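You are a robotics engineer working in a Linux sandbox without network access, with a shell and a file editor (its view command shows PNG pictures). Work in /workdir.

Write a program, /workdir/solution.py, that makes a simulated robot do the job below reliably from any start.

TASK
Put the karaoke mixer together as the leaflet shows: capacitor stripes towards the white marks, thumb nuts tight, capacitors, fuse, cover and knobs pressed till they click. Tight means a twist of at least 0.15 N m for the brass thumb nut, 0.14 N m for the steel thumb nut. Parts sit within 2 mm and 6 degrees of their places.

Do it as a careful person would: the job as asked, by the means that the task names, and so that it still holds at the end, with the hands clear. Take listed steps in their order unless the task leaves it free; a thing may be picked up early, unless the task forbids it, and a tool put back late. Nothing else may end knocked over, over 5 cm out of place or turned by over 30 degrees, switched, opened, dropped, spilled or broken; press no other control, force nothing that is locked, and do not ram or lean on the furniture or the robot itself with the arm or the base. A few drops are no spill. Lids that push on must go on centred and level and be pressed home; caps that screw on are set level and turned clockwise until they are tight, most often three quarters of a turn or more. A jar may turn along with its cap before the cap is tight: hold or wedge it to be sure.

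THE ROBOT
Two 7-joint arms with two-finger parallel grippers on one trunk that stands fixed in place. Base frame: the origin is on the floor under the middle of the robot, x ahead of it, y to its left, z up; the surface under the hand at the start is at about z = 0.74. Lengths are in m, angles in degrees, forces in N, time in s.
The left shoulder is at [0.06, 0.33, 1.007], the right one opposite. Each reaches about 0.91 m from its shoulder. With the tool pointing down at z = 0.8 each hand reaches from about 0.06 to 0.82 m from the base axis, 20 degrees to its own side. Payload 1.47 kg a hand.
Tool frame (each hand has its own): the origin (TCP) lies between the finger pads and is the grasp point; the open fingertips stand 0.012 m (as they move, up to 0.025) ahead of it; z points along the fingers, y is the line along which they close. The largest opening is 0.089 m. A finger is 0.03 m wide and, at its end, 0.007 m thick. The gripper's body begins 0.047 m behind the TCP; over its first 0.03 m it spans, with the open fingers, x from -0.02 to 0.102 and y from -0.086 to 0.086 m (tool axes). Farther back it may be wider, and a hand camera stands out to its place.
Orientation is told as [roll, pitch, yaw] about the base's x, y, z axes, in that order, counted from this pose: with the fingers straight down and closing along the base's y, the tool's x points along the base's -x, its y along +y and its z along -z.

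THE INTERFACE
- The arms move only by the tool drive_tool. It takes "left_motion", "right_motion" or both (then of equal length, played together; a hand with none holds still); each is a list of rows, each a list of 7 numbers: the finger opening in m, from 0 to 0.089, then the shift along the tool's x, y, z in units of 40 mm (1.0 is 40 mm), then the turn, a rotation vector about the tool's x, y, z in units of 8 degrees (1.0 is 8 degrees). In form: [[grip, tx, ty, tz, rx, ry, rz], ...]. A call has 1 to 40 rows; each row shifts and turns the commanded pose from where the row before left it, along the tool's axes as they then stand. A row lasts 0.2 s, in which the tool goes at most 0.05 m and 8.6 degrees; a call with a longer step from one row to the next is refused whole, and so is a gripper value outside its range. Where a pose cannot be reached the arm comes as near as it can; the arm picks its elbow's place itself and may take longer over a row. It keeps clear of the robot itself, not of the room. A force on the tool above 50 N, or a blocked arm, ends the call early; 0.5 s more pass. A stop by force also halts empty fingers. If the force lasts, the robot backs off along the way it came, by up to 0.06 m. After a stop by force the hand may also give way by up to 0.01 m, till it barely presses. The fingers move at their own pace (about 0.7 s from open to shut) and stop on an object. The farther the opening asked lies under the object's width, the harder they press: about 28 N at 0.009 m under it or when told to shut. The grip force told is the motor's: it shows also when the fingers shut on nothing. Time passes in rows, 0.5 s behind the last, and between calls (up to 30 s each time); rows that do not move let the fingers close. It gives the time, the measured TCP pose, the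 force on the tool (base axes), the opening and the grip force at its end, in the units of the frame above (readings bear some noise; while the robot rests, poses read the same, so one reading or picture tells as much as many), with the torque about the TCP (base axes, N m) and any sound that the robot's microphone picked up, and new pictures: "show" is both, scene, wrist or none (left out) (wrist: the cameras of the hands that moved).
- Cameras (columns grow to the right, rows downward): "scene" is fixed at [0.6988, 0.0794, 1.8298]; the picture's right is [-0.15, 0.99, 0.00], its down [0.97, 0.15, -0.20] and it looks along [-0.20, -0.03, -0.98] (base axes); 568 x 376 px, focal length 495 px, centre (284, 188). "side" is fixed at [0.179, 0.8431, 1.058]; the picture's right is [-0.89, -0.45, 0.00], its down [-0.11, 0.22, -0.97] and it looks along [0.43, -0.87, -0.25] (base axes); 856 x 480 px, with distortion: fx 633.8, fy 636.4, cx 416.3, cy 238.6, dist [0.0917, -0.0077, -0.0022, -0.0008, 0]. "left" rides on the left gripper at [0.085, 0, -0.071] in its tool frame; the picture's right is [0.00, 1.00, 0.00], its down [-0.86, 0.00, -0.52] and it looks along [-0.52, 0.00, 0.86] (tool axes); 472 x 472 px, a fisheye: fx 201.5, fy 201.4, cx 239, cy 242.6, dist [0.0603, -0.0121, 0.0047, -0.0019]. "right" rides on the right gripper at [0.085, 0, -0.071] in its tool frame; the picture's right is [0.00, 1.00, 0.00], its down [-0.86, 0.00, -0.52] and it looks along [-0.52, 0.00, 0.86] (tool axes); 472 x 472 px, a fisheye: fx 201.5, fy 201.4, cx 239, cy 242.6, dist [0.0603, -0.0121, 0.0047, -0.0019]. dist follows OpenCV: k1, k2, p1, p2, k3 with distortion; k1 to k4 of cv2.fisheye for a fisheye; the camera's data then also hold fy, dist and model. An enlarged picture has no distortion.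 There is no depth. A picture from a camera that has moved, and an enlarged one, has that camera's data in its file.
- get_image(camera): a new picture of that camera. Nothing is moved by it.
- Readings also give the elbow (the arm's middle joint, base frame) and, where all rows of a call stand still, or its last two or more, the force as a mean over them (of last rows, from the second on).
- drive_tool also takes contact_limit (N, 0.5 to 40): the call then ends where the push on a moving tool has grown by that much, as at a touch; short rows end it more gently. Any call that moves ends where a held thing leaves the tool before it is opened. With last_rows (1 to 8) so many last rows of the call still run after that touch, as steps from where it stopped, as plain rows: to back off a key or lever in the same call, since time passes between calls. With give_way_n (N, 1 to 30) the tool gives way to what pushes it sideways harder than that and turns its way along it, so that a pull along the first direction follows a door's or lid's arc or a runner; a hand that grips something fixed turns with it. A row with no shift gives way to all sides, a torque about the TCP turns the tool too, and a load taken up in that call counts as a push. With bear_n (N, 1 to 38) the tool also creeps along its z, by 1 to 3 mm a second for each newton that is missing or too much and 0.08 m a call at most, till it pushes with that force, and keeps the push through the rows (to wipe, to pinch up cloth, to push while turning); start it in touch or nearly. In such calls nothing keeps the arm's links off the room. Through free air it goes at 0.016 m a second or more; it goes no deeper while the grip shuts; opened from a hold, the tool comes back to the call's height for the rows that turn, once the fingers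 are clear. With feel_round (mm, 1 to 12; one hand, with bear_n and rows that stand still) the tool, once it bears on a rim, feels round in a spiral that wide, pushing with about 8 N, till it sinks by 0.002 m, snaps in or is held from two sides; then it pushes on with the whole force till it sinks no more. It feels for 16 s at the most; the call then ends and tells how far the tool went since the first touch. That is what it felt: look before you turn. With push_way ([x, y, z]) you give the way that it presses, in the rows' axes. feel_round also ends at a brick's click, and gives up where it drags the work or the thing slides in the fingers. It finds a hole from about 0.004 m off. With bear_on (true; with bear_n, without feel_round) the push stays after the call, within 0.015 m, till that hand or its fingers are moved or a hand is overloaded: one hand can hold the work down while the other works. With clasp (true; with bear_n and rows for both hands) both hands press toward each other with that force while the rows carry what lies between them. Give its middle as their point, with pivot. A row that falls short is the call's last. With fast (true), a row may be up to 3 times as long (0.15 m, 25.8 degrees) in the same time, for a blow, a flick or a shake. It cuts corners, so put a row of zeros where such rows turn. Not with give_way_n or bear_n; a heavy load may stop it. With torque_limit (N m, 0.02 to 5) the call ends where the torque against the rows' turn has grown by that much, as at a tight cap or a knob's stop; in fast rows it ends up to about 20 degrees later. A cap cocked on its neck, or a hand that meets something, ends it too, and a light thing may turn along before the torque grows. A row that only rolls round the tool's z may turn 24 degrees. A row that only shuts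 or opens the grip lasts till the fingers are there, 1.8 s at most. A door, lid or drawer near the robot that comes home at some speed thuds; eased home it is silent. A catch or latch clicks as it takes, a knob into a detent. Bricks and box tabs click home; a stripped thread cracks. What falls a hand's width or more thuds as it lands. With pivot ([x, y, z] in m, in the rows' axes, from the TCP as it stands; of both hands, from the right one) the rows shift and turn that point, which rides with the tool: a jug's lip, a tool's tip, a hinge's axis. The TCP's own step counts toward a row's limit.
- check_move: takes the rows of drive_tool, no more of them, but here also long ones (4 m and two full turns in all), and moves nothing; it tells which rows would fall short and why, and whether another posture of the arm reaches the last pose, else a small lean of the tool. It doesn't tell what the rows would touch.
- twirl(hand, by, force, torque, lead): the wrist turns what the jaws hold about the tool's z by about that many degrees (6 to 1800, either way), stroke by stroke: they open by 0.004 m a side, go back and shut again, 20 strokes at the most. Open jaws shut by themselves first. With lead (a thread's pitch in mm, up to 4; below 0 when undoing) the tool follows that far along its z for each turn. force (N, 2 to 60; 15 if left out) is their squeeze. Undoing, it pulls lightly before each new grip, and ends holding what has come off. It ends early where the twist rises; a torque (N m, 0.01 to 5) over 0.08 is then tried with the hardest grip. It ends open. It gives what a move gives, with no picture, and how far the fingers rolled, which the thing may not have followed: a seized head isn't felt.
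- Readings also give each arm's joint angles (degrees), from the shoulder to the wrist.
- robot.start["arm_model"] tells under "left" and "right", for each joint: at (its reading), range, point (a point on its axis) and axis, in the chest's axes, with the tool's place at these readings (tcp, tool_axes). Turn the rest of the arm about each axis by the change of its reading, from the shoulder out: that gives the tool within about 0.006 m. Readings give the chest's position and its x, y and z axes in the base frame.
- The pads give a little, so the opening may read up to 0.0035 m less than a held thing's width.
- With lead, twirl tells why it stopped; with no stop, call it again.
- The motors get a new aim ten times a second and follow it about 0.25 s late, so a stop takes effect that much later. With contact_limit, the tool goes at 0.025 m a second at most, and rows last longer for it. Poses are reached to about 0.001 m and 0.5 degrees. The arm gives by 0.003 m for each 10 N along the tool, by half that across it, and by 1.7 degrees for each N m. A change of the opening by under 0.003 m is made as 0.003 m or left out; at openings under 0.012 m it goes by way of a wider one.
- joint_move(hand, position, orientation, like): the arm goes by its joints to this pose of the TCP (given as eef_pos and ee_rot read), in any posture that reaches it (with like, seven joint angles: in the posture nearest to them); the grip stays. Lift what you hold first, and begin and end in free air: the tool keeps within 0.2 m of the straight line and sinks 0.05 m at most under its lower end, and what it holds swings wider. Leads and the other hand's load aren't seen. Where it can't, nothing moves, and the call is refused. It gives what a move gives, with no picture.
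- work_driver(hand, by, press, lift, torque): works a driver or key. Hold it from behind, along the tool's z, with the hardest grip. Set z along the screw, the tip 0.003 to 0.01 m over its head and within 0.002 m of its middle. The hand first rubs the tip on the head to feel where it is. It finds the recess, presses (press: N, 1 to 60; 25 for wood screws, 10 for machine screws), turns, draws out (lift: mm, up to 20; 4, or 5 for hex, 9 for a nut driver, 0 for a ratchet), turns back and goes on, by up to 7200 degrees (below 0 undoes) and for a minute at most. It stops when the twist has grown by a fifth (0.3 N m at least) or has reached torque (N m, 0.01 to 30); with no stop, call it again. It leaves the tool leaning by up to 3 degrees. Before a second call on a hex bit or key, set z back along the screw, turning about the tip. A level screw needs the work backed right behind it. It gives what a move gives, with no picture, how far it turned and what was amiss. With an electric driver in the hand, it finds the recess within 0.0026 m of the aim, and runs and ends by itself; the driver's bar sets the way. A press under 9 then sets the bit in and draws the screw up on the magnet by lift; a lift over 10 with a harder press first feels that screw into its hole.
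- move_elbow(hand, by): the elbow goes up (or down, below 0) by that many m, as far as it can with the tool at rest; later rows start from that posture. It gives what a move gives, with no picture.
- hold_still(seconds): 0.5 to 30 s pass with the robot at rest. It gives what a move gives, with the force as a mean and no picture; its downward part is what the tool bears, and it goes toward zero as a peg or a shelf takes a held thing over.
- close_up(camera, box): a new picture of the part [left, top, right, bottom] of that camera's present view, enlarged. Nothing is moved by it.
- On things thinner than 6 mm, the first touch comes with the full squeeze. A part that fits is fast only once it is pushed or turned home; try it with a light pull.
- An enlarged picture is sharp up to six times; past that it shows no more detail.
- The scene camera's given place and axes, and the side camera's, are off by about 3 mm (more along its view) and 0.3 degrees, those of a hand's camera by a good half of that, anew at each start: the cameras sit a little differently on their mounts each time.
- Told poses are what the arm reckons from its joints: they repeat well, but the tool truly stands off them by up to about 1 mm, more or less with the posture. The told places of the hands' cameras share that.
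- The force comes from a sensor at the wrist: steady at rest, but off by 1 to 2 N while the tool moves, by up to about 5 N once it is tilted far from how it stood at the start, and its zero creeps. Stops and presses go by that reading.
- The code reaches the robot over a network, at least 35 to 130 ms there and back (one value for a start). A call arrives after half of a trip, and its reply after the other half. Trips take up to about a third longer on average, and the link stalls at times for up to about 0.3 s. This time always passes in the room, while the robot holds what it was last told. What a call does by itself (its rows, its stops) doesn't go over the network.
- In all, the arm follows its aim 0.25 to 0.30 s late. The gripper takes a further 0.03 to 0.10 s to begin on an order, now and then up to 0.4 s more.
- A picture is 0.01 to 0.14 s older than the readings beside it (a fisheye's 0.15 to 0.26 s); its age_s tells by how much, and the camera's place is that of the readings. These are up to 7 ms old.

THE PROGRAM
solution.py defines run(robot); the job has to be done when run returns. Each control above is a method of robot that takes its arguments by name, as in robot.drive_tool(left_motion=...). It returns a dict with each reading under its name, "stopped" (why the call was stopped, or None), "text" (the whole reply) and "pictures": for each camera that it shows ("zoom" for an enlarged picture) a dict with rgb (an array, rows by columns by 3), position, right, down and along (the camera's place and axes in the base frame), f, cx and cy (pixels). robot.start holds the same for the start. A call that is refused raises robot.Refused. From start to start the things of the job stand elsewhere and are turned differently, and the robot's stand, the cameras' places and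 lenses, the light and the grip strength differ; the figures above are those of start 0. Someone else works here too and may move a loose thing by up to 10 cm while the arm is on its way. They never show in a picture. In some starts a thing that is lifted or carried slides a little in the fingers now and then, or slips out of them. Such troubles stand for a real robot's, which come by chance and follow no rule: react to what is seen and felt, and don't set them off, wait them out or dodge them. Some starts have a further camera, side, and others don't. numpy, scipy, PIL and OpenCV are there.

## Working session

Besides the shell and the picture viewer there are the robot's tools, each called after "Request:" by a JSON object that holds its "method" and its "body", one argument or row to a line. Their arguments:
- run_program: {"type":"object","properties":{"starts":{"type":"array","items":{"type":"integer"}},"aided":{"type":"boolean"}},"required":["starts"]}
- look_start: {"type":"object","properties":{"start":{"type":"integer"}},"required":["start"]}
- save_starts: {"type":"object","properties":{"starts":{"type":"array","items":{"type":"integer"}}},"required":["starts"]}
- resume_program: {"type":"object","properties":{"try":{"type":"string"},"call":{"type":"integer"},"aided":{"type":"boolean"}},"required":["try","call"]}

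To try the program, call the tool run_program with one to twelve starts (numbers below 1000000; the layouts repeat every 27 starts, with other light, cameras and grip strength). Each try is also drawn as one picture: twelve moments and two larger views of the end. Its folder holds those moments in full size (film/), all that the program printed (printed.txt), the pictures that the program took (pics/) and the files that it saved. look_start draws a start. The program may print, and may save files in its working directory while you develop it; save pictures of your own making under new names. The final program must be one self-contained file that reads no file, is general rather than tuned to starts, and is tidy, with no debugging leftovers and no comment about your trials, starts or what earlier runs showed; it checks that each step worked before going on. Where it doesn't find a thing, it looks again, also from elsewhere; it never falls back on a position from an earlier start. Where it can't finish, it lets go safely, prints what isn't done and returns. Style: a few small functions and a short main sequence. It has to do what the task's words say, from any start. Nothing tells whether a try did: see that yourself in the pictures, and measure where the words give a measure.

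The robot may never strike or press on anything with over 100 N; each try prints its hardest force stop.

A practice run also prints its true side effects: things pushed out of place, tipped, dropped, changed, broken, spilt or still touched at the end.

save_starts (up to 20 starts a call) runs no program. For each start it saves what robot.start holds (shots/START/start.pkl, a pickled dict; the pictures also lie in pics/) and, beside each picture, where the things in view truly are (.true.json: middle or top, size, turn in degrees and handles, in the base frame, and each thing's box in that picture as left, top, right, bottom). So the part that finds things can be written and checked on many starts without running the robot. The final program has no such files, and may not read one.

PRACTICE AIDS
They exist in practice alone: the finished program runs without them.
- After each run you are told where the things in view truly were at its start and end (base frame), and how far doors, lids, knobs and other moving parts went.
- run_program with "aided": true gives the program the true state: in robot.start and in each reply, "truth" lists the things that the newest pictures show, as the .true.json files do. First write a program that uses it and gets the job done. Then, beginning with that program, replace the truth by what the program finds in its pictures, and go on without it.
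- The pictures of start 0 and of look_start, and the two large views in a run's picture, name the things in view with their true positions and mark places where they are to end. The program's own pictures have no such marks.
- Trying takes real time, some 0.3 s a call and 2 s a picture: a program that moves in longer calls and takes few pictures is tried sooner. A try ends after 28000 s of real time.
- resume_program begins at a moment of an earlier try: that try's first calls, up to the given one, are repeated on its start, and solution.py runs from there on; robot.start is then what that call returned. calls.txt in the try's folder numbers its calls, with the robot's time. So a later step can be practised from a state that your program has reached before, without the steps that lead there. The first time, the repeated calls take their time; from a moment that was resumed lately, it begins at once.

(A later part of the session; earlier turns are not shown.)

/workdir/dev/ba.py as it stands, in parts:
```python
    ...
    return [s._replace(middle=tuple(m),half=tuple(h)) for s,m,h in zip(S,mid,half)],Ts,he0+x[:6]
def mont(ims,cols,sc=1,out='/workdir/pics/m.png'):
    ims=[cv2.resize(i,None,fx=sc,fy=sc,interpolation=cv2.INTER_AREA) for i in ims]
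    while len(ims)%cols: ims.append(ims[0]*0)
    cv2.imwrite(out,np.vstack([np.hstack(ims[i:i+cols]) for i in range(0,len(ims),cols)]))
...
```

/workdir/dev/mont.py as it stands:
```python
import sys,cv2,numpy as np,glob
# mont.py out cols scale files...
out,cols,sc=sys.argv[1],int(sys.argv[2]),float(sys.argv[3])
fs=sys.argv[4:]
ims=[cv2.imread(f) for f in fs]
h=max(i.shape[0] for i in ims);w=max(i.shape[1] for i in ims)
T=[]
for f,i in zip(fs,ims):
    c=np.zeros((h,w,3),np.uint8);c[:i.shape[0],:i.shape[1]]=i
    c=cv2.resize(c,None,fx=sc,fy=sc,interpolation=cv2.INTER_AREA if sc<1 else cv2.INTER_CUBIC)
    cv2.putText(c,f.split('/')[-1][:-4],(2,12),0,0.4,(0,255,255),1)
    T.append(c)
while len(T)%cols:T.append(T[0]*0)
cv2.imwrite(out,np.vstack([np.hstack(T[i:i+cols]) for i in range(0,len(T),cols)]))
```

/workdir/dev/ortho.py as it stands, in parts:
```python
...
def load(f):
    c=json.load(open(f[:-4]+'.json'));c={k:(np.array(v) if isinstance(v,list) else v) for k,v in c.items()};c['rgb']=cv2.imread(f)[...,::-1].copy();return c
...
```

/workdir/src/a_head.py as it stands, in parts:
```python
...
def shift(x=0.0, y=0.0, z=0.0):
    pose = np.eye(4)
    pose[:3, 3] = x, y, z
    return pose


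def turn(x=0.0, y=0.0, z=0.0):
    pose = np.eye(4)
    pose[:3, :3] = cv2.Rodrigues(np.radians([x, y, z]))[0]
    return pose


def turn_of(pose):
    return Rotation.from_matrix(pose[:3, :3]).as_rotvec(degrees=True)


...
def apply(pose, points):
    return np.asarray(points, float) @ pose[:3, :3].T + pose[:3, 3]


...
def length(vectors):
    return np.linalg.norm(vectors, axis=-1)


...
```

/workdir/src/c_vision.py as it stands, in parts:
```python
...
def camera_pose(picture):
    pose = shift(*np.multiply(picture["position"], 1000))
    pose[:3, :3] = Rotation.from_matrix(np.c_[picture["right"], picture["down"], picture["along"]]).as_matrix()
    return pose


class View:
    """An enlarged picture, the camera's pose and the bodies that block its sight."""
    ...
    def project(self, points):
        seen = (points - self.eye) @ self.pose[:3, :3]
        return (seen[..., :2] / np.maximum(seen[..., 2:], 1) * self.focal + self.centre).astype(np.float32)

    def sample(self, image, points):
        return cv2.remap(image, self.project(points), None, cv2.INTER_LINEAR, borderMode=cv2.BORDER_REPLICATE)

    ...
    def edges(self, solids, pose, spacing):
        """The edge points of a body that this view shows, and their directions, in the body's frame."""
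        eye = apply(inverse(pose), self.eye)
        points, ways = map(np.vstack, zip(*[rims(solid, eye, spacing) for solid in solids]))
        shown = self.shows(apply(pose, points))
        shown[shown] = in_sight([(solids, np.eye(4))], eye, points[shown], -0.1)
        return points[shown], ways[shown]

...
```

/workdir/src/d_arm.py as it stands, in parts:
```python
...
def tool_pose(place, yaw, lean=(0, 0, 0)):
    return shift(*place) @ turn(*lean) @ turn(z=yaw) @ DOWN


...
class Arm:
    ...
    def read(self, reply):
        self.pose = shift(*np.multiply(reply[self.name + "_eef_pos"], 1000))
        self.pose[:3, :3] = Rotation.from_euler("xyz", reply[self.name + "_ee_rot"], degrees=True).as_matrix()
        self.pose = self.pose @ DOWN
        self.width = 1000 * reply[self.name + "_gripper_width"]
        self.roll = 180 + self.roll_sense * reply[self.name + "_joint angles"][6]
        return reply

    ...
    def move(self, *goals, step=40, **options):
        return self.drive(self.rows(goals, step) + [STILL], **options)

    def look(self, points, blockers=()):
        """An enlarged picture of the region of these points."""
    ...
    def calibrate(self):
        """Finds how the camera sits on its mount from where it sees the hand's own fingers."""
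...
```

View /workdir/pics/hand.png

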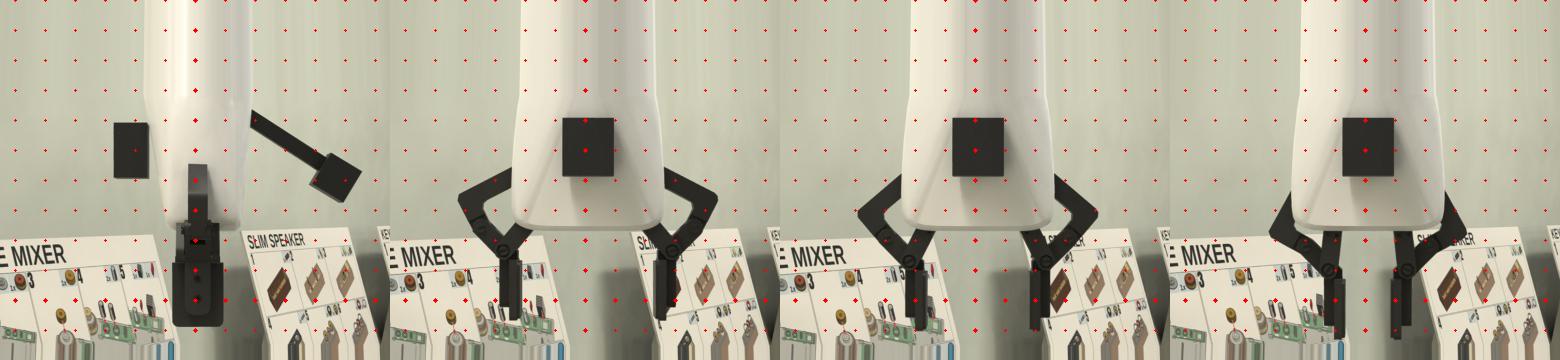

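```bash
cd /workdir && cat > dev/off.py <<'EOF'
import pickle,glob,sys,time
def src():
    return ''.join(open(f).read() for f in sorted(glob.glob('/workdir/src/*.py')))
exec(src())
np.set_printoptions(precision=2,suppress=True,linewidth=170)
def recs(run):
    f=open(glob.glob(f'/workdir/runs/{run}*/rec.pkl')[0] if not run.endswith('.pkl') else run,'rb');out=[]
    while 1:
        try: out.append(pickle.load(f))
        except (EOFError,pickle.UnpicklingError): return out
def mont(ims,cols,sc=1,out='/workdir/pics/m.png'):
    h=max(i.shape[0] for i in ims);w=max(i.shape[1] for i in ims)
    ims=[np.pad(i,((0,h-i.shape[0]),(0,w-i.shape[1]),(0,0))) for i in ims]
    ims=[cv2.resize(i,None,fx=sc,fy=sc,interpolation=cv2.INTER_AREA) for i in ims]
    while len(ims)%cols: ims.append(ims[0]*0)
    cv2.imwrite(out,np.vstack([np.hstack(ims[i:i+cols]) for i in range(0,len(ims),cols)]))
def bgr(rgb): return np.ascontiguousarray(np.clip(rgb,0,255)[...,::-1].astype(np.uint8))
def draw(v,bodies,im=None,col=(0,0,255),sp=1.5):
    im=bgr(v.rgb) if im is None else im
    for S,T in bodies:
        for u in v.project(apply(T,v.edges(S,T,sp)[0])): cv2.circle(im,tuple((u*16).astype(int)),11,col,-1,cv2.LINE_AA,4)
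    return im
def ray(pic,u,v):
    T=camera_pose(pic);return T[:3,3],T[:3,:3]@[(u-pic['cx'])/pic['f'],(v-pic['cy'])/pic['f'],1]
def onz(pic,u,v,z=740):
    e,d=ray(pic,u,v);return e+d*(z-e[2])/d[2]
EOF
python3 - <<'EOF'
exec(open('/workdir/dev/off.py').read())
R=recs('012');P={i:r[2]['pictures']['zoom'] for i,r in enumerate(R) if r[0]=='close_up'}
k=1/0.8
print('foot right',onz(P[16],(1197-1134)*k,(560-378)*k),'base back',onz(P[16],(1277-1134)*k,(562-378)*k),'wall',onz(P[16],(1310-1134)*k,(485-378)*k),onz(P[16],(1236-1134)*k,(735-378)*k),onz(P[7],(1234-1134)*k,0),onz(P[7],(1345-1134)*k,355*k),'2nd',onz(P[16],(1186-1134)*k,(716-378)*k))
print('foot left',onz(P[3],(668-378)*k,250*k),onz(P[3],(651-378)*k,0))
def tri(*rs):
    A=sum(np.eye(3)-np.outer(d,d)/(d@d) for e,d in rs);b=sum((np.eye(3)-np.outer(d,d)/(d@d))@e for e,d in rs);return np.linalg.solve(A,b)
S=recs('013')[0][2]['pictures']
print(tri(ray(S['side'],233,90),ray(S['scene'],328,362)),tri(ray(S['side'],386,87),ray(S['scene'],62,302)))
EOF
cat > solution.py <<'EOF'
for f in('src/a_head','src/b_parts','src/c_vision','src/d_arm','dev/rec'): exec(open(f'/workdir/{f}.py').read())
def run(robot):
    t0=time.time();robot=Rec(robot);arms=[Arm(robot,n) for n in('left','right')]
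    c=[t for t in robot.truth if 'chassis' in t['name']][0];C=shift(*np.multiply(c['centre'][:2],1e3),740)@turn(z=c['yaw'])
    for a in arms:
        a.move(tool_pose([480,a.side*150,950],a.side*60))
        for yaw in(20,130):
            a.move(tool_pose([C[0,3]-10,C[1,3],860],a.side*yaw));a.look(apply(C,CUBE*[105,55,0]))
        for y in(130,400):
            a.move(tool_pose([640,a.side*(y+135),1060],a.side*90,(-15*a.side,0,0)))
            for x in(520,780): a.look(np.array([x,a.side*y,750])+CUBE*[150,150,0])
        a.calibrate();print(a.name,a.correction[:3,3],turn_of(a.correction),a.pose[:3,3],a.roll)
    print(time.time()-t0,robot.t)
EOF
```

```text
foot right [ 778.62 -764.68  740.  ] base back [ 828.41 -766.68  740.  ] wall [ 835.54 -701.77  740.  ] [ 832.44 -950.47  740.  ] [885.01 613.33 740.  ] [898.04 995.76 740.  ] 2nd [ 792.88 -926.87  740.  ]
foot left [708.51 161.72 740.  ] [701.26 -55.13 740.  ]
[ 796.87  162.65 1037.18] [ 780.22 -254.68 1035.82]
```

Request:
{"method": "run_program", "body": {
  "starts": [109,110,111,112,113,114,115,116,117,118,119,120],
  "aided": true
}}

```text
start 109: the program ran to its end; ended at 27 s after 26 calls; force stops 0; side effects: none; picture: runs/014_start109/film.png
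truly, at the start (base frame, m): mixer chassis middle [0.645, -0.085, 0.764], turned -89.0 degrees; ring transformer middle [0.631, 0.084, 0.752], turned -97.0 degrees; clamp disc middle [0.675, 0.203, 0.743], turned -124.0 degrees; black heat sink middle [0.616, -0.246, 0.758], turned 77.0 degrees; brown tone board middle [0.537, 0.192, 0.754], turned -94.0 degrees; radio module middle [0.694, -0.362, 0.748], turned -135.0 degrees; blue face plate middle [0.76, 0.07, 0.753], turned -90.0 degrees; brass thumb nut middle [0.798, 0.278, 0.745], turned -169.0 degrees; blue capacitor middle [0.525, -0.064, 0.756], turned -140.0 degrees; blue capacitor middle [0.535, -0.182, 0.756], turned 47.0 degrees; red fuse middle [0.597, -0.307, 0.743], turned -4.0 degrees; steel thumb nut middle [0.721, 0.288, 0.745], turned 143.0 degrees; steel thumb nut middle [0.695, 0.098, 0.745], turned 162.0 degrees; black knob middle [0.629, -0.445, 0.748], turned 172.0 degrees; black knob middle [0.524, 0.031, 0.748], turned -27.0 degrees; black knob middle [0.704, -0.269, 0.748], turned -100.0 degrees
truly, at the end (base frame, m): mixer chassis middle [0.645, -0.085, 0.764], turned -89.0 degrees; ring transformer middle [0.631, 0.084, 0.752], turned -97.0 degrees; clamp disc middle [0.675, 0.203, 0.743], turned -124.0 degrees; black heat sink middle [0.616, -0.246, 0.758], turned 77.0 degrees; brown tone board middle [0.537, 0.192, 0.754], turned -94.0 degrees; radio module middle [0.694, -0.362, 0.748], turned -135.0 degrees; blue face plate middle [0.76, 0.07, 0.753], turned -90.0 degrees; brass thumb nut middle [0.798, 0.278, 0.745], turned -169.0 degrees; blue capacitor middle [0.525, -0.064, 0.756], turned -140.0 degrees; blue capacitor middle [0.535, -0.182, 0.756], turned 47.0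 degrees; red fuse middle [0.597, -0.307, 0.743], turned -4.0 degrees; steel thumb nut middle [0.721, 0.288, 0.745], turned 143.0 degrees; steel thumb nut middle [0.695, 0.098, 0.745], turned 162.0 degrees; black knob middle [0.629, -0.445, 0.748], turned 172.0 degrees; black knob middle [0.524, 0.031, 0.748], turned -27.0 degrees; black knob middle [0.704, -0.269, 0.748], turned -100.0 degrees

start 110: the program ran to its end; ended at 32 s after 26 calls; force stops 0; side effects: none; picture: runs/014_start110/film.png
truly, at the start (base frame, m): mixer chassis middle [0.638, -0.04, 0.764], turned -95.0 degrees; ring transformer middle [0.658, 0.179, 0.752], turned 118.0 degrees; clamp disc middle [0.728, 0.399, 0.743], turned -149.0 degrees; black heat sink middle [0.778, -0.363, 0.758], turned -36.0 degrees; brown tone board middle [0.561, 0.237, 0.754], turned 83.0 degrees; radio module middle [0.642, -0.406, 0.748], turned 95.0 degrees; blue face plate middle [0.76, 0.12, 0.753], turned -90.0 degrees; brass thumb nut middle [0.713, 0.271, 0.745], turned -7.0 degrees; blue capacitor middle [0.537, -0.408, 0.756], turned 148.0 degrees; blue capacitor middle [0.623, -0.204, 0.756], turned -84.0 degrees; red fuse middle [0.595, -0.244, 0.743], turned 126.0 degrees; steel thumb nut middle [0.64, 0.341, 0.745], turned -24.0 degrees; steel thumb nut middle [0.874, 0.247, 0.745], turned 100.0 degrees; black knob middle [0.686, -0.21, 0.748], turned 121.0 degrees; black knob middle [0.725, -0.318, 0.748], turned -169.0 degrees; black knob middle [0.546, -0.246, 0.748], turned 32.0 degrees
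truly, at the end (base frame, m): mixer chassis middle [0.638, -0.04, 0.764], turned -95.0 degrees; ring transformer middle [0.658, 0.179, 0.752], turned 118.0 degrees; clamp disc middle [0.728, 0.399, 0.743], turned -149.0 degrees; black heat sink middle [0.778, -0.363, 0.758], turned -36.0 degrees; brown tone board middle [0.561, 0.237, 0.754], turned 83.0 degrees; radio module middle [0.642, -0.406, 0.748], turned 95.0 degrees; blue face plate middle [0.76, 0.12, 0.753], turned -90.0 degrees; brass thumb nut middle [0.713, 0.271, 0.745], turned -7.0 degrees; blue capacitor middle [0.537, -0.408, 0.756], turned 148.0 degrees; blue capacitor middle [0.623, -0.204, 0.756], turned -84.0 degrees; red fuse middle [0.595, -0.244, 0.743], turned 126.0 degrees; steel thumb nut middle [0.64, 0.341, 0.745], turned -24.0 degrees; steel thumb nut middle [0.874, 0.247, 0.745], turned 100.0 degrees; black knob middle [0.686, -0.21, 0.748], turned 121.0 degrees; black knob middle [0.725, -0.318, 0.748], turned -169.0 degrees; black knob middle [0.546, -0.246, 0.748], turned 32.0 degrees

start 111: the program ran to its end; ended at 29 s after 26 calls; force stops 0; side effects: none; picture: runs/014_start111/film.png
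truly, at the start (base frame, m): mixer chassis middle [0.588, -0.101, 0.764], turned -93.0 degrees; ring transformer middle [0.6, 0.269, 0.752], turned -135.0 degrees; clamp disc middle [0.781, 0.151, 0.743], turned 174.0 degrees; black heat sink middle [0.475, -0.134, 0.758], turned -83.0 degrees; brown tone board middle [0.513, 0.22, 0.754], turned -89.0 degrees; radio module middle [0.584, -0.31, 0.748], turned 20.0 degrees; blue face plate middle [0.71, 0.061, 0.753], turned -89.0 degrees; brass thumb nut middle [0.594, 0.156, 0.745], turned -140.0 degrees; blue capacitor middle [0.609, -0.431, 0.756], turned -83.0 degrees; blue capacitor middle [0.654, -0.247, 0.756], turned 17.0 degrees; red fuse middle [0.703, -0.375, 0.743], turned 4.0 degrees; steel thumb nut middle [0.834, 0.229, 0.745], turned -107.0 degrees; steel thumb nut middle [0.521, 0.366, 0.745], turned -1.0 degrees; black knob middle [0.763, -0.417, 0.748], turned -79.0 degrees; black knob middle [0.757, -0.356, 0.748], turned 77.0 degrees; black knob middle [0.606, -0.259, 0.748], turned -75.0 degrees
truly, at the end (base frame, m): mixer chassis middle [0.588, -0.101, 0.764], turned -93.0 degrees; ring transformer middle [0.6, 0.269, 0.752], turned -135.0 degrees; clamp disc middle [0.781, 0.151, 0.743], turned 174.0 degrees; black heat sink middle [0.475, -0.134, 0.758], turned -83.0 degrees; brown tone board middle [0.513, 0.22, 0.754], turned -89.0 degrees; radio module middle [0.584, -0.31, 0.748], turned 20.0 degrees; blue face plate middle [0.71, 0.061, 0.753], turned -89.0 degrees; brass thumb nut middle [0.594, 0.156, 0.745], turned -140.0 degrees; blue capacitor middle [0.609, -0.431, 0.756], turned -83.0 degrees; blue capacitor middle [0.654, -0.247, 0.756], turned 17.0 degrees; red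 fuse middle [0.703, -0.375, 0.743], turned 4.0 degrees; steel thumb nut middle [0.834, 0.229, 0.745], turned -107.0 degrees; steel thumb nut middle [0.521, 0.366, 0.745], turned -1.0 degrees; black knob middle [0.763, -0.417, 0.748], turned -79.0 degrees; black knob middle [0.757, -0.356, 0.748], turned 77.0 degrees; black knob middle [0.606, -0.259, 0.748], turned -75.0 degrees

start 112: the program ran to its end; ended at 28 s after 26 calls; force stops 0; side effects: none; picture: runs/014_start112/film.png
truly, at the start (base frame, m): mixer chassis middle [0.628, -0.105, 0.764], turned -89.0 degrees; ring transformer middle [0.845, 0.203, 0.752], turned -92.0 degrees; clamp disc middle [0.699, 0.24, 0.743], turned 32.0 degrees; black heat sink middle [0.668, -0.493, 0.758], turned 88.0 degrees; brown tone board middle [0.585, 0.331, 0.754], turned 118.0 degrees; radio module middle [0.572, -0.286, 0.748], turned 101.0 degrees; blue face plate middle [0.76, 0.07, 0.753], turned -90.0 degrees; brass thumb nut middle [0.71, 0.357, 0.745], turned -103.0 degrees; blue capacitor middle [0.669, -0.299, 0.756], turned 115.0 degrees; blue capacitor middle [0.532, -0.227, 0.756], turned -29.0 degrees; red fuse middle [0.633, -0.405, 0.743], turned 98.0 degrees; steel thumb nut middle [0.672, 0.047, 0.745], turned 178.0 degrees; steel thumb nut middle [0.581, 0.068, 0.745], turned -27.0 degrees; black knob middle [0.62, -0.254, 0.748], turned -14.0 degrees; black knob middle [0.51, -0.023, 0.748], turned 44.0 degrees; black knob middle [0.616, -0.349, 0.748], turned 108.0 degrees
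truly, at the end (base frame, m): mixer chassis middle [0.628, -0.105, 0.764], turned -89.0 degrees; ring transformer middle [0.845, 0.203, 0.752], turned -92.0 degrees; clamp disc middle [0.699, 0.24, 0.743], turned 32.0 degrees; black heat sink middle [0.668, -0.493, 0.758], turned 88.0 degrees; brown tone board middle [0.585, 0.331, 0.754], turned 118.0 degrees; radio module middle [0.572, -0.286, 0.748], turned 101.0 degrees; blue face plate middle [0.76, 0.07, 0.753], turned -90.0 degrees; brass thumb nut middle [0.71, 0.357, 0.745], turned -103.0 degrees; blue capacitor middle [0.669, -0.299, 0.756], turned 115.0 degrees; blue capacitor middle [0.532, -0.227, 0.756], turned -29.0 degrees; red fuse middle [0.633, -0.405, 0.743], turned 98.0 degrees; steel thumb nut middle [0.672, 0.047, 0.745], turned 178.0 degrees; steel thumb nut middle [0.581, 0.068, 0.745], turned -27.0 degrees; black knob middle [0.62, -0.254, 0.748], turned -14.0 degrees; black knob middle [0.51, -0.023, 0.748], turned 44.0 degrees; black knob middle [0.616, -0.349, 0.748], turned 108.0 degrees

start 113: the program ran to its end; ended at 25 s after 26 calls; force stops 0; side effects: none; picture: runs/014_start113/film.png
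truly, at the start (base frame, m): mixer chassis middle [0.534, 0.013, 0.764], turned -89.0 degrees; ring transformer middle [0.566, 0.467, 0.752], turned 120.0 degrees; clamp disc middle [0.581, 0.355, 0.743], turned 157.0 degrees; black heat sink middle [0.526, -0.322, 0.758], turned 73.0 degrees; brown tone board middle [0.465, 0.292, 0.754], turned -90.0 degrees; radio module middle [0.655, -0.311, 0.748], turned -95.0 degrees; blue face plate middle [0.655, 0.223, 0.753], turned -92.0 degrees; brass thumb nut middle [0.588, 0.234, 0.745], turned 42.0 degrees; blue capacitor middle [0.56, -0.156, 0.756], turned -60.0 degrees; blue capacitor middle [0.423, -0.357, 0.756], turned 80.0 degrees; red fuse middle [0.472, -0.3, 0.743], turned 141.0 degrees; steel thumb nut middle [0.743, 0.286, 0.745], turned 55.0 degrees; steel thumb nut middle [0.408, 0.335, 0.745], turned -169.0 degrees; black knob middle [0.513, -0.264, 0.748], turned 44.0 degrees; black knob middle [0.478, -0.371, 0.748], turned -167.0 degrees; black knob middle [0.434, -0.064, 0.748], turned 33.0 degrees
truly, at the end (base frame, m): mixer chassis middle [0.534, 0.013, 0.764], turned -89.0 degrees; ring transformer middle [0.566, 0.467, 0.752], turned 120.0 degrees; clamp disc middle [0.581, 0.355, 0.743], turned 157.0 degrees; black heat sink middle [0.526, -0.322, 0.758], turned 73.0 degrees; brown tone board middle [0.465, 0.292, 0.754], turned -90.0 degrees; radio module middle [0.655, -0.311, 0.748], turned -95.0 degrees; blue face plate middle [0.655, 0.223, 0.753], turned -92.0 degrees; brass thumb nut middle [0.588, 0.234, 0.745], turned 42.0 degrees; blue capacitor middle [0.56, -0.156, 0.756], turned -60.0 degrees; blue capacitor middle [0.423, -0.357, 0.756], turned 80.0 degrees; red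 fuse middle [0.472, -0.3, 0.743], turned 141.0 degrees; steel thumb nut middle [0.743, 0.286, 0.745], turned 55.0 degrees; steel thumb nut middle [0.408, 0.335, 0.745], turned -169.0 degrees; black knob middle [0.513, -0.264, 0.748], turned 44.0 degrees; black knob middle [0.478, -0.371, 0.748], turned -167.0 degrees; black knob middle [0.434, -0.064, 0.748], turned 33.0 degrees

start 114: the program ran to its end; ended at 30 s after 26 calls; force stops 0; side effects: none; picture: runs/014_start114/film.png
truly, at the start (base frame, m): mixer chassis middle [0.602, -0.103, 0.764], turned -89.0 degrees; ring transformer middle [0.653, 0.118, 0.752], turned -94.0 degrees; clamp disc middle [0.829, 0.214, 0.743], turned -58.0 degrees; black heat sink middle [0.622, -0.301, 0.758], turned -89.0 degrees; brown tone board middle [0.571, 0.177, 0.754], turned -97.0 degrees; radio module middle [0.742, -0.437, 0.748], turned 2.0 degrees; blue face plate middle [0.744, 0.063, 0.753], turned -98.0 degrees; brass thumb nut middle [0.71, 0.211, 0.745], turned 89.0 degrees; blue capacitor middle [0.577, -0.258, 0.756], turned 95.0 degrees; blue capacitor middle [0.5, -0.079, 0.756], turned 82.0 degrees; red fuse middle [0.729, -0.358, 0.743], turned 156.0 degrees; steel thumb nut middle [0.76, 0.285, 0.745], turned -21.0 degrees; steel thumb nut middle [0.667, 0.326, 0.745], turned 9.0 degrees; black knob middle [0.664, -0.346, 0.748], turned 103.0 degrees; black knob middle [0.704, -0.532, 0.748], turned 146.0 degrees; black knob middle [0.601, -0.415, 0.748], turned 148.0 degrees
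truly, at the end (base frame, m): mixer chassis middle [0.602, -0.103, 0.764], turned -89.0 degrees; ring transformer middle [0.653, 0.118, 0.752], turned -94.0 degrees; clamp disc middle [0.829, 0.214, 0.743], turned -58.0 degrees; black heat sink middle [0.622, -0.301, 0.758], turned -89.0 degrees; brown tone board middle [0.571, 0.177, 0.754], turned -97.0 degrees; radio module middle [0.742, -0.437, 0.748], turned 2.0 degrees; blue face plate middle [0.744, 0.063, 0.753], turned -98.0 degrees; brass thumb nut middle [0.71, 0.211, 0.745], turned 89.0 degrees; blue capacitor middle [0.577, -0.258, 0.756], turned 95.0 degrees; blue capacitor middle [0.5, -0.079, 0.756], turned 82.0 degrees; red fuse middle [0.729, -0.358, 0.743], turned 156.0 degrees; steel thumb nut middle [0.76, 0.285, 0.745], turned -21.0 degrees; steel thumb nut middle [0.667, 0.326, 0.745], turned 9.0 degrees; black knob middle [0.664, -0.346, 0.748], turned 103.0 degrees; black knob middle [0.704, -0.532, 0.748], turned 146.0 degrees; black knob middle [0.601, -0.415, 0.748], turned 148.0 degrees

start 115: the program ran to its end; ended at 30 s after 26 calls; force stops 0; side effects: none; picture: runs/014_start115/film.png
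truly, at the start (base frame, m): mixer chassis middle [0.534, -0.123, 0.764], turned -84.0 degrees; ring transformer middle [0.533, 0.329, 0.752], turned 158.0 degrees; clamp disc middle [0.746, 0.284, 0.743], turned -176.0 degrees; black heat sink middle [0.544, -0.447, 0.758], turned -33.0 degrees; brown tone board middle [0.444, 0.155, 0.754], turned -91.0 degrees; radio module middle [0.57, -0.29, 0.748], turned 64.0 degrees; blue face plate middle [0.703, 0.167, 0.753], turned 9.0 degrees; brass thumb nut middle [0.418, -0.082, 0.745], turned 129.0 degrees; blue capacitor middle [0.478, -0.311, 0.756], turned -167.0 degrees; blue capacitor middle [0.686, -0.41, 0.756], turned -28.0 degrees; red fuse middle [0.431, -0.518, 0.743], turned 81.0 degrees; steel thumb nut middle [0.413, -0.026, 0.745], turned -162.0 degrees; steel thumb nut middle [0.51, 0.192, 0.745], turned -168.0 degrees; black knob middle [0.534, -0.39, 0.748], turned -117.0 degrees; black knob middle [0.46, -0.463, 0.748], turned -179.0 degrees; black knob middle [0.58, -0.376, 0.748], turned -149.0 degrees
truly, at the end (base frame, m): mixer chassis middle [0.534, -0.123, 0.764], turned -84.0 degrees; ring transformer middle [0.533, 0.329, 0.752], turned 158.0 degrees; clamp disc middle [0.746, 0.284, 0.743], turned -176.0 degrees; black heat sink middle [0.544, -0.447, 0.758], turned -33.0 degrees; brown tone board middle [0.444, 0.155, 0.754], turned -91.0 degrees; radio module middle [0.57, -0.29, 0.748], turned 64.0 degrees; blue face plate middle [0.703, 0.167, 0.753], turned 9.0 degrees; brass thumb nut middle [0.418, -0.082, 0.745], turned 129.0 degrees; blue capacitor middle [0.478, -0.311, 0.756], turned -167.0 degrees; blue capacitor middle [0.686, -0.41, 0.756], turned -28.0 degrees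; red fuse middle [0.431, -0.518, 0.743], turned 81.0 degrees; steel thumb nut middle [0.413, -0.026, 0.745], turned -162.0 degrees; steel thumb nut middle [0.51, 0.192, 0.745], turned -168.0 degrees; black knob middle [0.534, -0.39, 0.748], turned -117.0 degrees; black knob middle [0.46, -0.463, 0.748], turned -179.0 degrees; black knob middle [0.58, -0.376, 0.748], turned -149.0 degrees

start 116: the program ran to its end; ended at 27 s after 26 calls; force stops 0; side effects: none; picture: runs/014_start116/film.png
truly, at the start (base frame, m): mixer chassis middle [0.623, 0.038, 0.764], turned -91.0 degrees; ring transformer middle [0.662, 0.4, 0.752], turned 92.0 degrees; clamp disc middle [0.795, 0.484, 0.743], turned 167.0 degrees; black heat sink middle [0.578, -0.165, 0.758], turned 150.0 degrees; brown tone board middle [0.542, 0.308, 0.754], turned -89.0 degrees; radio module middle [0.633, -0.234, 0.748], turned -125.0 degrees; blue face plate middle [0.74, 0.185, 0.753], turned -87.0 degrees; brass thumb nut middle [0.595, 0.205, 0.745], turned 5.0 degrees; blue capacitor middle [0.598, -0.353, 0.756], turned -30.0 degrees; blue capacitor middle [0.655, -0.313, 0.756], turned 102.0 degrees; red fuse middle [0.51, 0.036, 0.743], turned 123.0 degrees; steel thumb nut middle [0.641, 0.242, 0.745], turned 144.0 degrees; steel thumb nut middle [0.805, 0.268, 0.745], turned -62.0 degrees; black knob middle [0.531, -0.35, 0.748], turned -162.0 degrees; black knob middle [0.645, -0.146, 0.748], turned -158.0 degrees; black knob middle [0.596, -0.316, 0.748], turned -2.0 degrees
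truly, at the end (base frame, m): mixer chassis middle [0.623, 0.038, 0.764], turned -91.0 degrees; ring transformer middle [0.662, 0.4, 0.752], turned 92.0 degrees; clamp disc middle [0.795, 0.484, 0.743], turned 167.0 degrees; black heat sink middle [0.578, -0.165, 0.758], turned 150.0 degrees; brown tone board middle [0.542, 0.308, 0.754], turned -89.0 degrees; radio module middle [0.633, -0.234, 0.748], turned -125.0 degrees; blue face plate middle [0.74, 0.185, 0.753], turned -87.0 degrees; brass thumb nut middle [0.595, 0.205, 0.745], turned 5.0 degrees; blue capacitor middle [0.598, -0.353, 0.756], turned -30.0 degrees; blue capacitor middle [0.655, -0.313, 0.756], turned 102.0 degrees; red fuse middle [0.51, 0.036, 0.743], turned 123.0 degrees; steel thumb nut middle [0.641, 0.242, 0.745], turned 144.0 degrees; steel thumb nut middle [0.805, 0.268, 0.745], turned -62.0 degrees; black knob middle [0.531, -0.35, 0.748], turned -162.0 degrees; black knob middle [0.645, -0.146, 0.748], turned -158.0 degrees; black knob middle [0.596, -0.316, 0.748], turned -2.0 degrees

start 117: the program ran to its end; ended at 28 s after 26 calls; force stops 0; side effects: none; picture: runs/014_start117/film.png
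truly, at the start (base frame, m): mixer chassis middle [0.696, -0.031, 0.764], turned -90.0 degrees; ring transformer middle [0.696, 0.188, 0.752], turned 11.0 degrees; clamp disc middle [0.83, 0.296, 0.743], turned 124.0 degrees; black heat sink middle [0.607, -0.239, 0.758], turned -161.0 degrees; brown tone board middle [0.622, 0.264, 0.754], turned -89.0 degrees; radio module middle [0.753, -0.4, 0.748], turned 137.0 degrees; blue face plate middle [0.81, 0.12, 0.753], turned -90.0 degrees; brass thumb nut middle [0.724, 0.396, 0.745], turned 135.0 degrees; blue capacitor middle [0.65, -0.353, 0.756], turned -61.0 degrees; blue capacitor middle [0.707, -0.187, 0.756], turned 134.0 degrees; red fuse middle [0.687, -0.284, 0.743], turned 73.0 degrees; steel thumb nut middle [0.565, 0.311, 0.745], turned -128.0 degrees; steel thumb nut middle [0.732, 0.453, 0.745], turned 64.0 degrees; black knob middle [0.694, -0.236, 0.748], turned 26.0 degrees; black knob middle [0.56, 0.088, 0.748], turned 59.0 degrees; black knob middle [0.598, -0.02, 0.748], turned -98.0 degrees
truly, at the end (base frame, m): mixer chassis middle [0.696, -0.031, 0.764], turned -90.0 degrees; ring transformer middle [0.696, 0.188, 0.752], turned 11.0 degrees; clamp disc middle [0.83, 0.296, 0.743], turned 124.0 degrees; black heat sink middle [0.607, -0.239, 0.758], turned -161.0 degrees; brown tone board middle [0.622, 0.264, 0.754], turned -89.0 degrees; radio module middle [0.753, -0.4, 0.748], turned 137.0 degrees; blue face plate middle [0.81, 0.12, 0.753], turned -90.0 degrees; brass thumb nut middle [0.724, 0.396, 0.745], turned 135.0 degrees; blue capacitor middle [0.65, -0.353, 0.756], turned -61.0 degrees; blue capacitor middle [0.707, -0.187, 0.756], turned 134.0 degrees; red fuse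 middle [0.687, -0.284, 0.743], turned 73.0 degrees; steel thumb nut middle [0.565, 0.311, 0.745], turned -128.0 degrees; steel thumb nut middle [0.732, 0.453, 0.745], turned 64.0 degrees; black knob middle [0.694, -0.236, 0.748], turned 26.0 degrees; black knob middle [0.56, 0.088, 0.748], turned 59.0 degrees; black knob middle [0.598, -0.02, 0.748], turned -98.0 degrees

start 118: the program ran to its end; ended at 28 s after 26 calls; force stops 0; side effects: none; picture: runs/014_start118/film.png
truly, at the start (base frame, m): mixer chassis middle [0.574, -0.113, 0.764], turned -97.0 degrees; ring transformer middle [0.61, 0.062, 0.752], turned -68.0 degrees; clamp disc middle [0.695, 0.32, 0.743], turned -50.0 degrees; black heat sink middle [0.603, -0.519, 0.758], turned -14.0 degrees; brown tone board middle [0.493, 0.172, 0.754], turned -94.0 degrees; radio module middle [0.685, -0.507, 0.748], turned 30.0 degrees; blue face plate middle [0.7, 0.041, 0.753], turned -91.0 degrees; brass thumb nut middle [0.774, 0.163, 0.745], turned 145.0 degrees; blue capacitor middle [0.539, -0.308, 0.756], turned -110.0 degrees; blue capacitor middle [0.643, -0.306, 0.756], turned 94.0 degrees; red fuse middle [0.461, -0.062, 0.743], turned 77.0 degrees; steel thumb nut middle [0.579, 0.134, 0.745], turned 43.0 degrees; steel thumb nut middle [0.836, 0.123, 0.745], turned -77.0 degrees; black knob middle [0.637, -0.411, 0.748], turned -115.0 degrees; black knob middle [0.488, -0.3, 0.748], turned -57.0 degrees; black knob middle [0.579, -0.287, 0.748], turned -128.0 degrees
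truly, at the end (base frame, m): mixer chassis middle [0.574, -0.113, 0.764], turned -97.0 degrees; ring transformer middle [0.61, 0.062, 0.752], turned -68.0 degrees; clamp disc middle [0.695, 0.32, 0.743], turned -50.0 degrees; black heat sink middle [0.603, -0.519, 0.758], turned -14.0 degrees; brown tone board middle [0.493, 0.172, 0.754], turned -94.0 degrees; radio module middle [0.685, -0.507, 0.748], turned 30.0 degrees; blue face plate middle [0.7, 0.041, 0.753], turned -91.0 degrees; brass thumb nut middle [0.774, 0.163, 0.745], turned 145.0 degrees; blue capacitor middle [0.539, -0.308, 0.756], turned -110.0 degrees; blue capacitor middle [0.643, -0.306, 0.756], turned 94.0 degrees; red fuse middle [0.461, -0.062, 0.743], turned 77.0 degrees; steel thumb nut middle [0.579, 0.134, 0.745], turned 43.0 degrees; steel thumb nut middle [0.836, 0.123, 0.745], turned -77.0 degrees; black knob middle [0.637, -0.411, 0.748], turned -115.0 degrees; black knob middle [0.488, -0.3, 0.748], turned -57.0 degrees; black knob middle [0.579, -0.287, 0.748], turned -128.0 degrees

start 119: the program ran to its end; ended at 27 s after 26 calls; force stops 0; side effects: none; picture: runs/014_start119/film.png
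truly, at the start (base frame, m): mixer chassis middle [0.487, -0.084, 0.764], turned -88.0 degrees; ring transformer middle [0.526, 0.159, 0.752], turned -20.0 degrees; clamp disc middle [0.797, 0.318, 0.743], turned 137.0 degrees; black heat sink middle [0.746, -0.401, 0.758], turned -142.0 degrees; brown tone board middle [0.445, 0.224, 0.754], turned 90.0 degrees; radio module middle [0.533, -0.354, 0.748], turned 87.0 degrees; blue face plate middle [0.667, 0.04, 0.753], turned -93.0 degrees; brass thumb nut middle [0.688, 0.391, 0.745], turned -143.0 degrees; blue capacitor middle [0.486, -0.406, 0.756], turned 158.0 degrees; blue capacitor middle [0.674, -0.438, 0.756], turned 28.0 degrees; red fuse middle [0.677, -0.373, 0.743], turned -139.0 degrees; steel thumb nut middle [0.775, 0.205, 0.745], turned 161.0 degrees; steel thumb nut middle [0.539, 0.09, 0.745], turned 145.0 degrees; black knob middle [0.701, -0.311, 0.748], turned 162.0 degrees; black knob middle [0.523, -0.449, 0.748], turned -130.0 degrees; black knob middle [0.567, -0.259, 0.748], turned 63.0 degrees
truly, at the end (base frame, m): mixer chassis middle [0.487, -0.084, 0.764], turned -88.0 degrees; ring transformer middle [0.526, 0.159, 0.752], turned -20.0 degrees; clamp disc middle [0.797, 0.318, 0.743], turned 137.0 degrees; black heat sink middle [0.746, -0.401, 0.758], turned -142.0 degrees; brown tone board middle [0.445, 0.224, 0.754], turned 90.0 degrees; radio module middle [0.533, -0.354, 0.748], turned 87.0 degrees; blue face plate middle [0.667, 0.04, 0.753], turned -93.0 degrees; brass thumb nut middle [0.688, 0.391, 0.745], turned -143.0 degrees; blue capacitor middle [0.486, -0.406, 0.756], turned 158.0 degrees; blue capacitor middle [0.674, -0.438, 0.756], turned 28.0 degrees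; red fuse middle [0.677, -0.373, 0.743], turned -139.0 degrees; steel thumb nut middle [0.775, 0.205, 0.745], turned 161.0 degrees; steel thumb nut middle [0.539, 0.09, 0.745], turned 145.0 degrees; black knob middle [0.701, -0.311, 0.748], turned 162.0 degrees; black knob middle [0.523, -0.449, 0.748], turned -130.0 degrees; black knob middle [0.567, -0.259, 0.748], turned 63.0 degrees

start 120: the program ran to its end; ended at 28 s after 26 calls; force stops 0; side effects: none; picture: runs/014_start120/film.png
truly, at the start (base frame, m): mixer chassis middle [0.635, -0.103, 0.764], turned -96.0 degrees; ring transformer middle [0.637, 0.074, 0.752], turned 88.0 degrees; clamp disc middle [0.576, 0.203, 0.743], turned -46.0 degrees; black heat sink middle [0.738, -0.41, 0.758], turned 170.0 degrees; brown tone board middle [0.788, 0.312, 0.754], turned 92.0 degrees; radio module middle [0.519, -0.118, 0.748], turned 168.0 degrees; blue face plate middle [0.777, 0.064, 0.753], turned -90.0 degrees; brass thumb nut middle [0.63, 0.317, 0.745], turned -29.0 degrees; blue capacitor middle [0.535, -0.311, 0.756], turned 113.0 degrees; blue capacitor middle [0.661, -0.39, 0.756], turned -112.0 degrees; red fuse middle [0.734, -0.361, 0.743], turned -73.0 degrees; steel thumb nut middle [0.587, 0.147, 0.745], turned 83.0 degrees; steel thumb nut middle [0.534, 0.067, 0.745], turned -107.0 degrees; black knob middle [0.524, -0.219, 0.748], turned 120.0 degrees; black knob middle [0.59, -0.474, 0.748], turned 162.0 degrees; black knob middle [0.698, -0.296, 0.748], turned -114.0 degrees
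truly, at the end (base frame, m): mixer chassis middle [0.635, -0.103, 0.764], turned -96.0 degrees; ring transformer middle [0.637, 0.074, 0.752], turned 88.0 degrees; clamp disc middle [0.576, 0.203, 0.743], turned -46.0 degrees; black heat sink middle [0.738, -0.41, 0.758], turned 170.0 degrees; brown tone board middle [0.788, 0.312, 0.754], turned 92.0 degrees; radio module middle [0.519, -0.118, 0.748], turned 168.0 degrees; blue face plate middle [0.777, 0.064, 0.753], turned -90.0 degrees; brass thumb nut middle [0.63, 0.317, 0.745], turned -29.0 degrees; blue capacitor middle [0.535, -0.311, 0.756], turned 113.0 degrees; blue capacitor middle [0.661, -0.39, 0.756], turned -112.0 degrees; red fuse middle [0.734, -0.361, 0.743], turned -73.0 degrees; steel thumb nut middle [0.587, 0.147, 0.745], turned 83.0 degrees; steel thumb nut middle [0.534, 0.067, 0.745], turned -107.0 degrees; black knob middle [0.524, -0.219, 0.748], turned 120.0 degrees; black knob middle [0.59, -0.474, 0.748], turned 162.0 degrees; black knob middle [0.698, -0.296, 0.748], turned -114.0 degrees
```

```bash
cd /workdir; tail -qn1 runs/014*/log.txt | tr '\n' ';'; python3 dev/mont.py pics/m.png 4 0.8 $(ls runs/014_start117/pics/*zoom*.png | sed -n '3,6p;11,14p')
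```

```text
49.90724968910217 26.9;55.50714635848999 31.4;51.23079800605774 28.4;45.33041858673096 27.3;44.019800662994385 24.1;49.49350380897522 29.4;51.1355926990509 29.0;50.44480109214783 26.6;48.69872975349426 27.4;50.45038199424744 27.5;49.78965902328491 27.0;48.544018507003784 27.3;
```

View /workdir/pics/m.png

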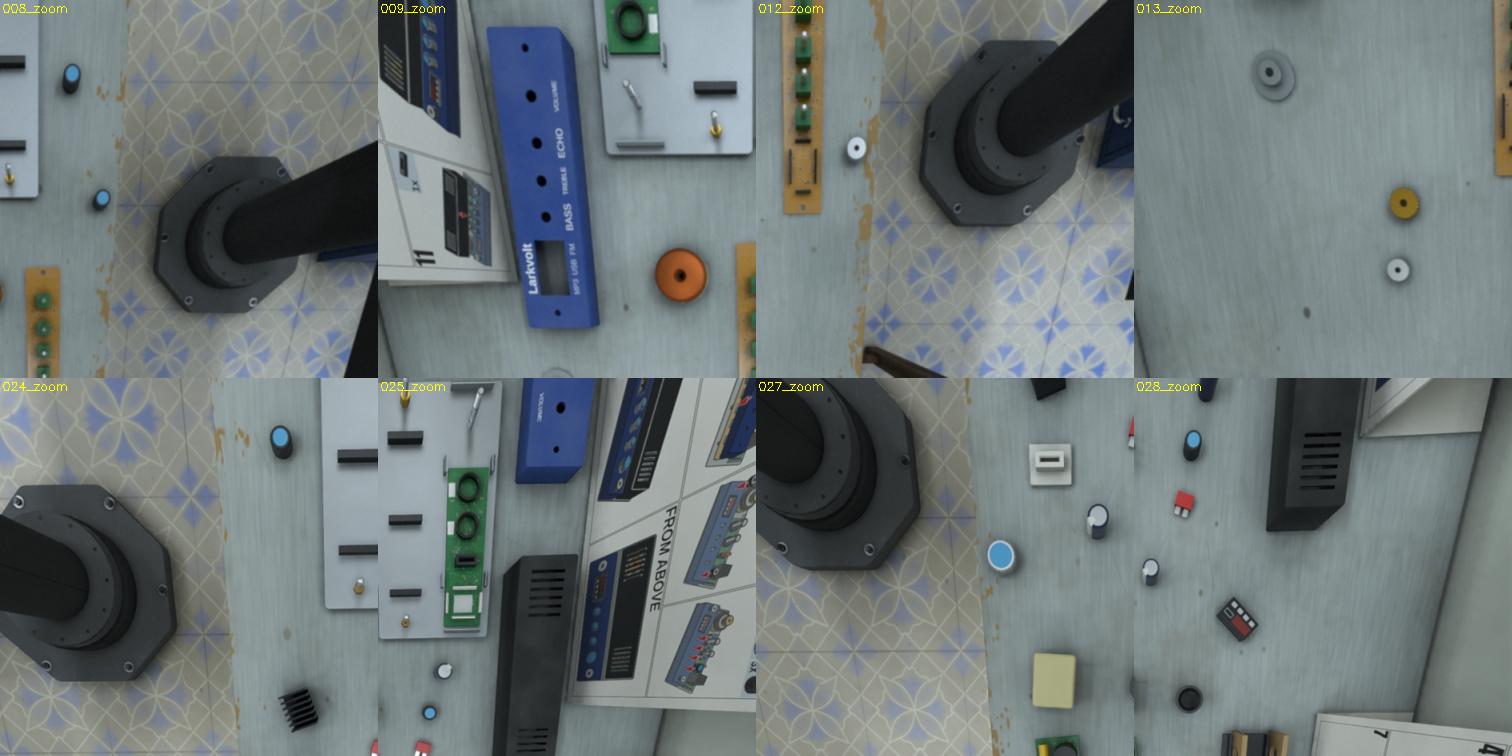

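```bash
cd /workdir && grep -A3 -E "^(cover|face plate) at" runs/010_start0/log.txt | cut -c1-260; python3 - <<'EOF'
exec(open('/workdir/dev/off.py').read())
ims=[]
for s in range(109,121):
    R=recs(f'014_start{s}');P=[r[2]['pictures']['zoom'] for r in R if r[0]=='close_up'];vs=[View(p,np.eye(4),[]) for p in P[2:6]+P[10:14]]
    Y,X=np.meshgrid(np.arange(560,-580,-2.2),np.arange(1000,370,-2.2));G=np.dstack([X,Y,X*0+740]);best=X*0+1e9;im=np.zeros(G.shape)
    for v in vs:
        u=v.project(G);d=np.where((u>0).all(2)&(u<471).all(2),length(G-v.eye),1e9);m=d<best;best[m]=d[m];im[m]=v.sample(v.rgb,G)[m]
    im=bgr(im);cv2.putText(im,str(s%27),(5,15),0,.5,(0,0,255));ims.append(im)
mont(ims,3)
EOF
```

```text
face plate at [660.27 121.36 739.94] 1.0
   settle 4 [ 0.33 -0.16  0.44] [ 0.   -0.   -0.47]
   closed t 167.8 [660.2 121.3 771.5] w 58.0 F [-0.2 -0.7  0.7] M [0.22, 0.0, 0.05] 26.2 
   held [ 0.32 -0.22 -0.33] [-0.09  0.    0.01] 0.98 H [ 0.17 -0.39 31.89]
--
cover at [ 666.8  -161.53  739.95] 0.27
   settle 4 [0.4  0.13 0.03] [ 0.1  -0.   -0.05]
   closed t 388.0 [ 667.2 -161.   792.7] w 58.4 F [-0.9  0.3  0.7] M [0.07, -0.06, 0.04] 27.8 
   held [0.48 0.8  0.28] [0.06 0.   0.15] 0.42 H [ 0.52  0.11 52.46]
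```

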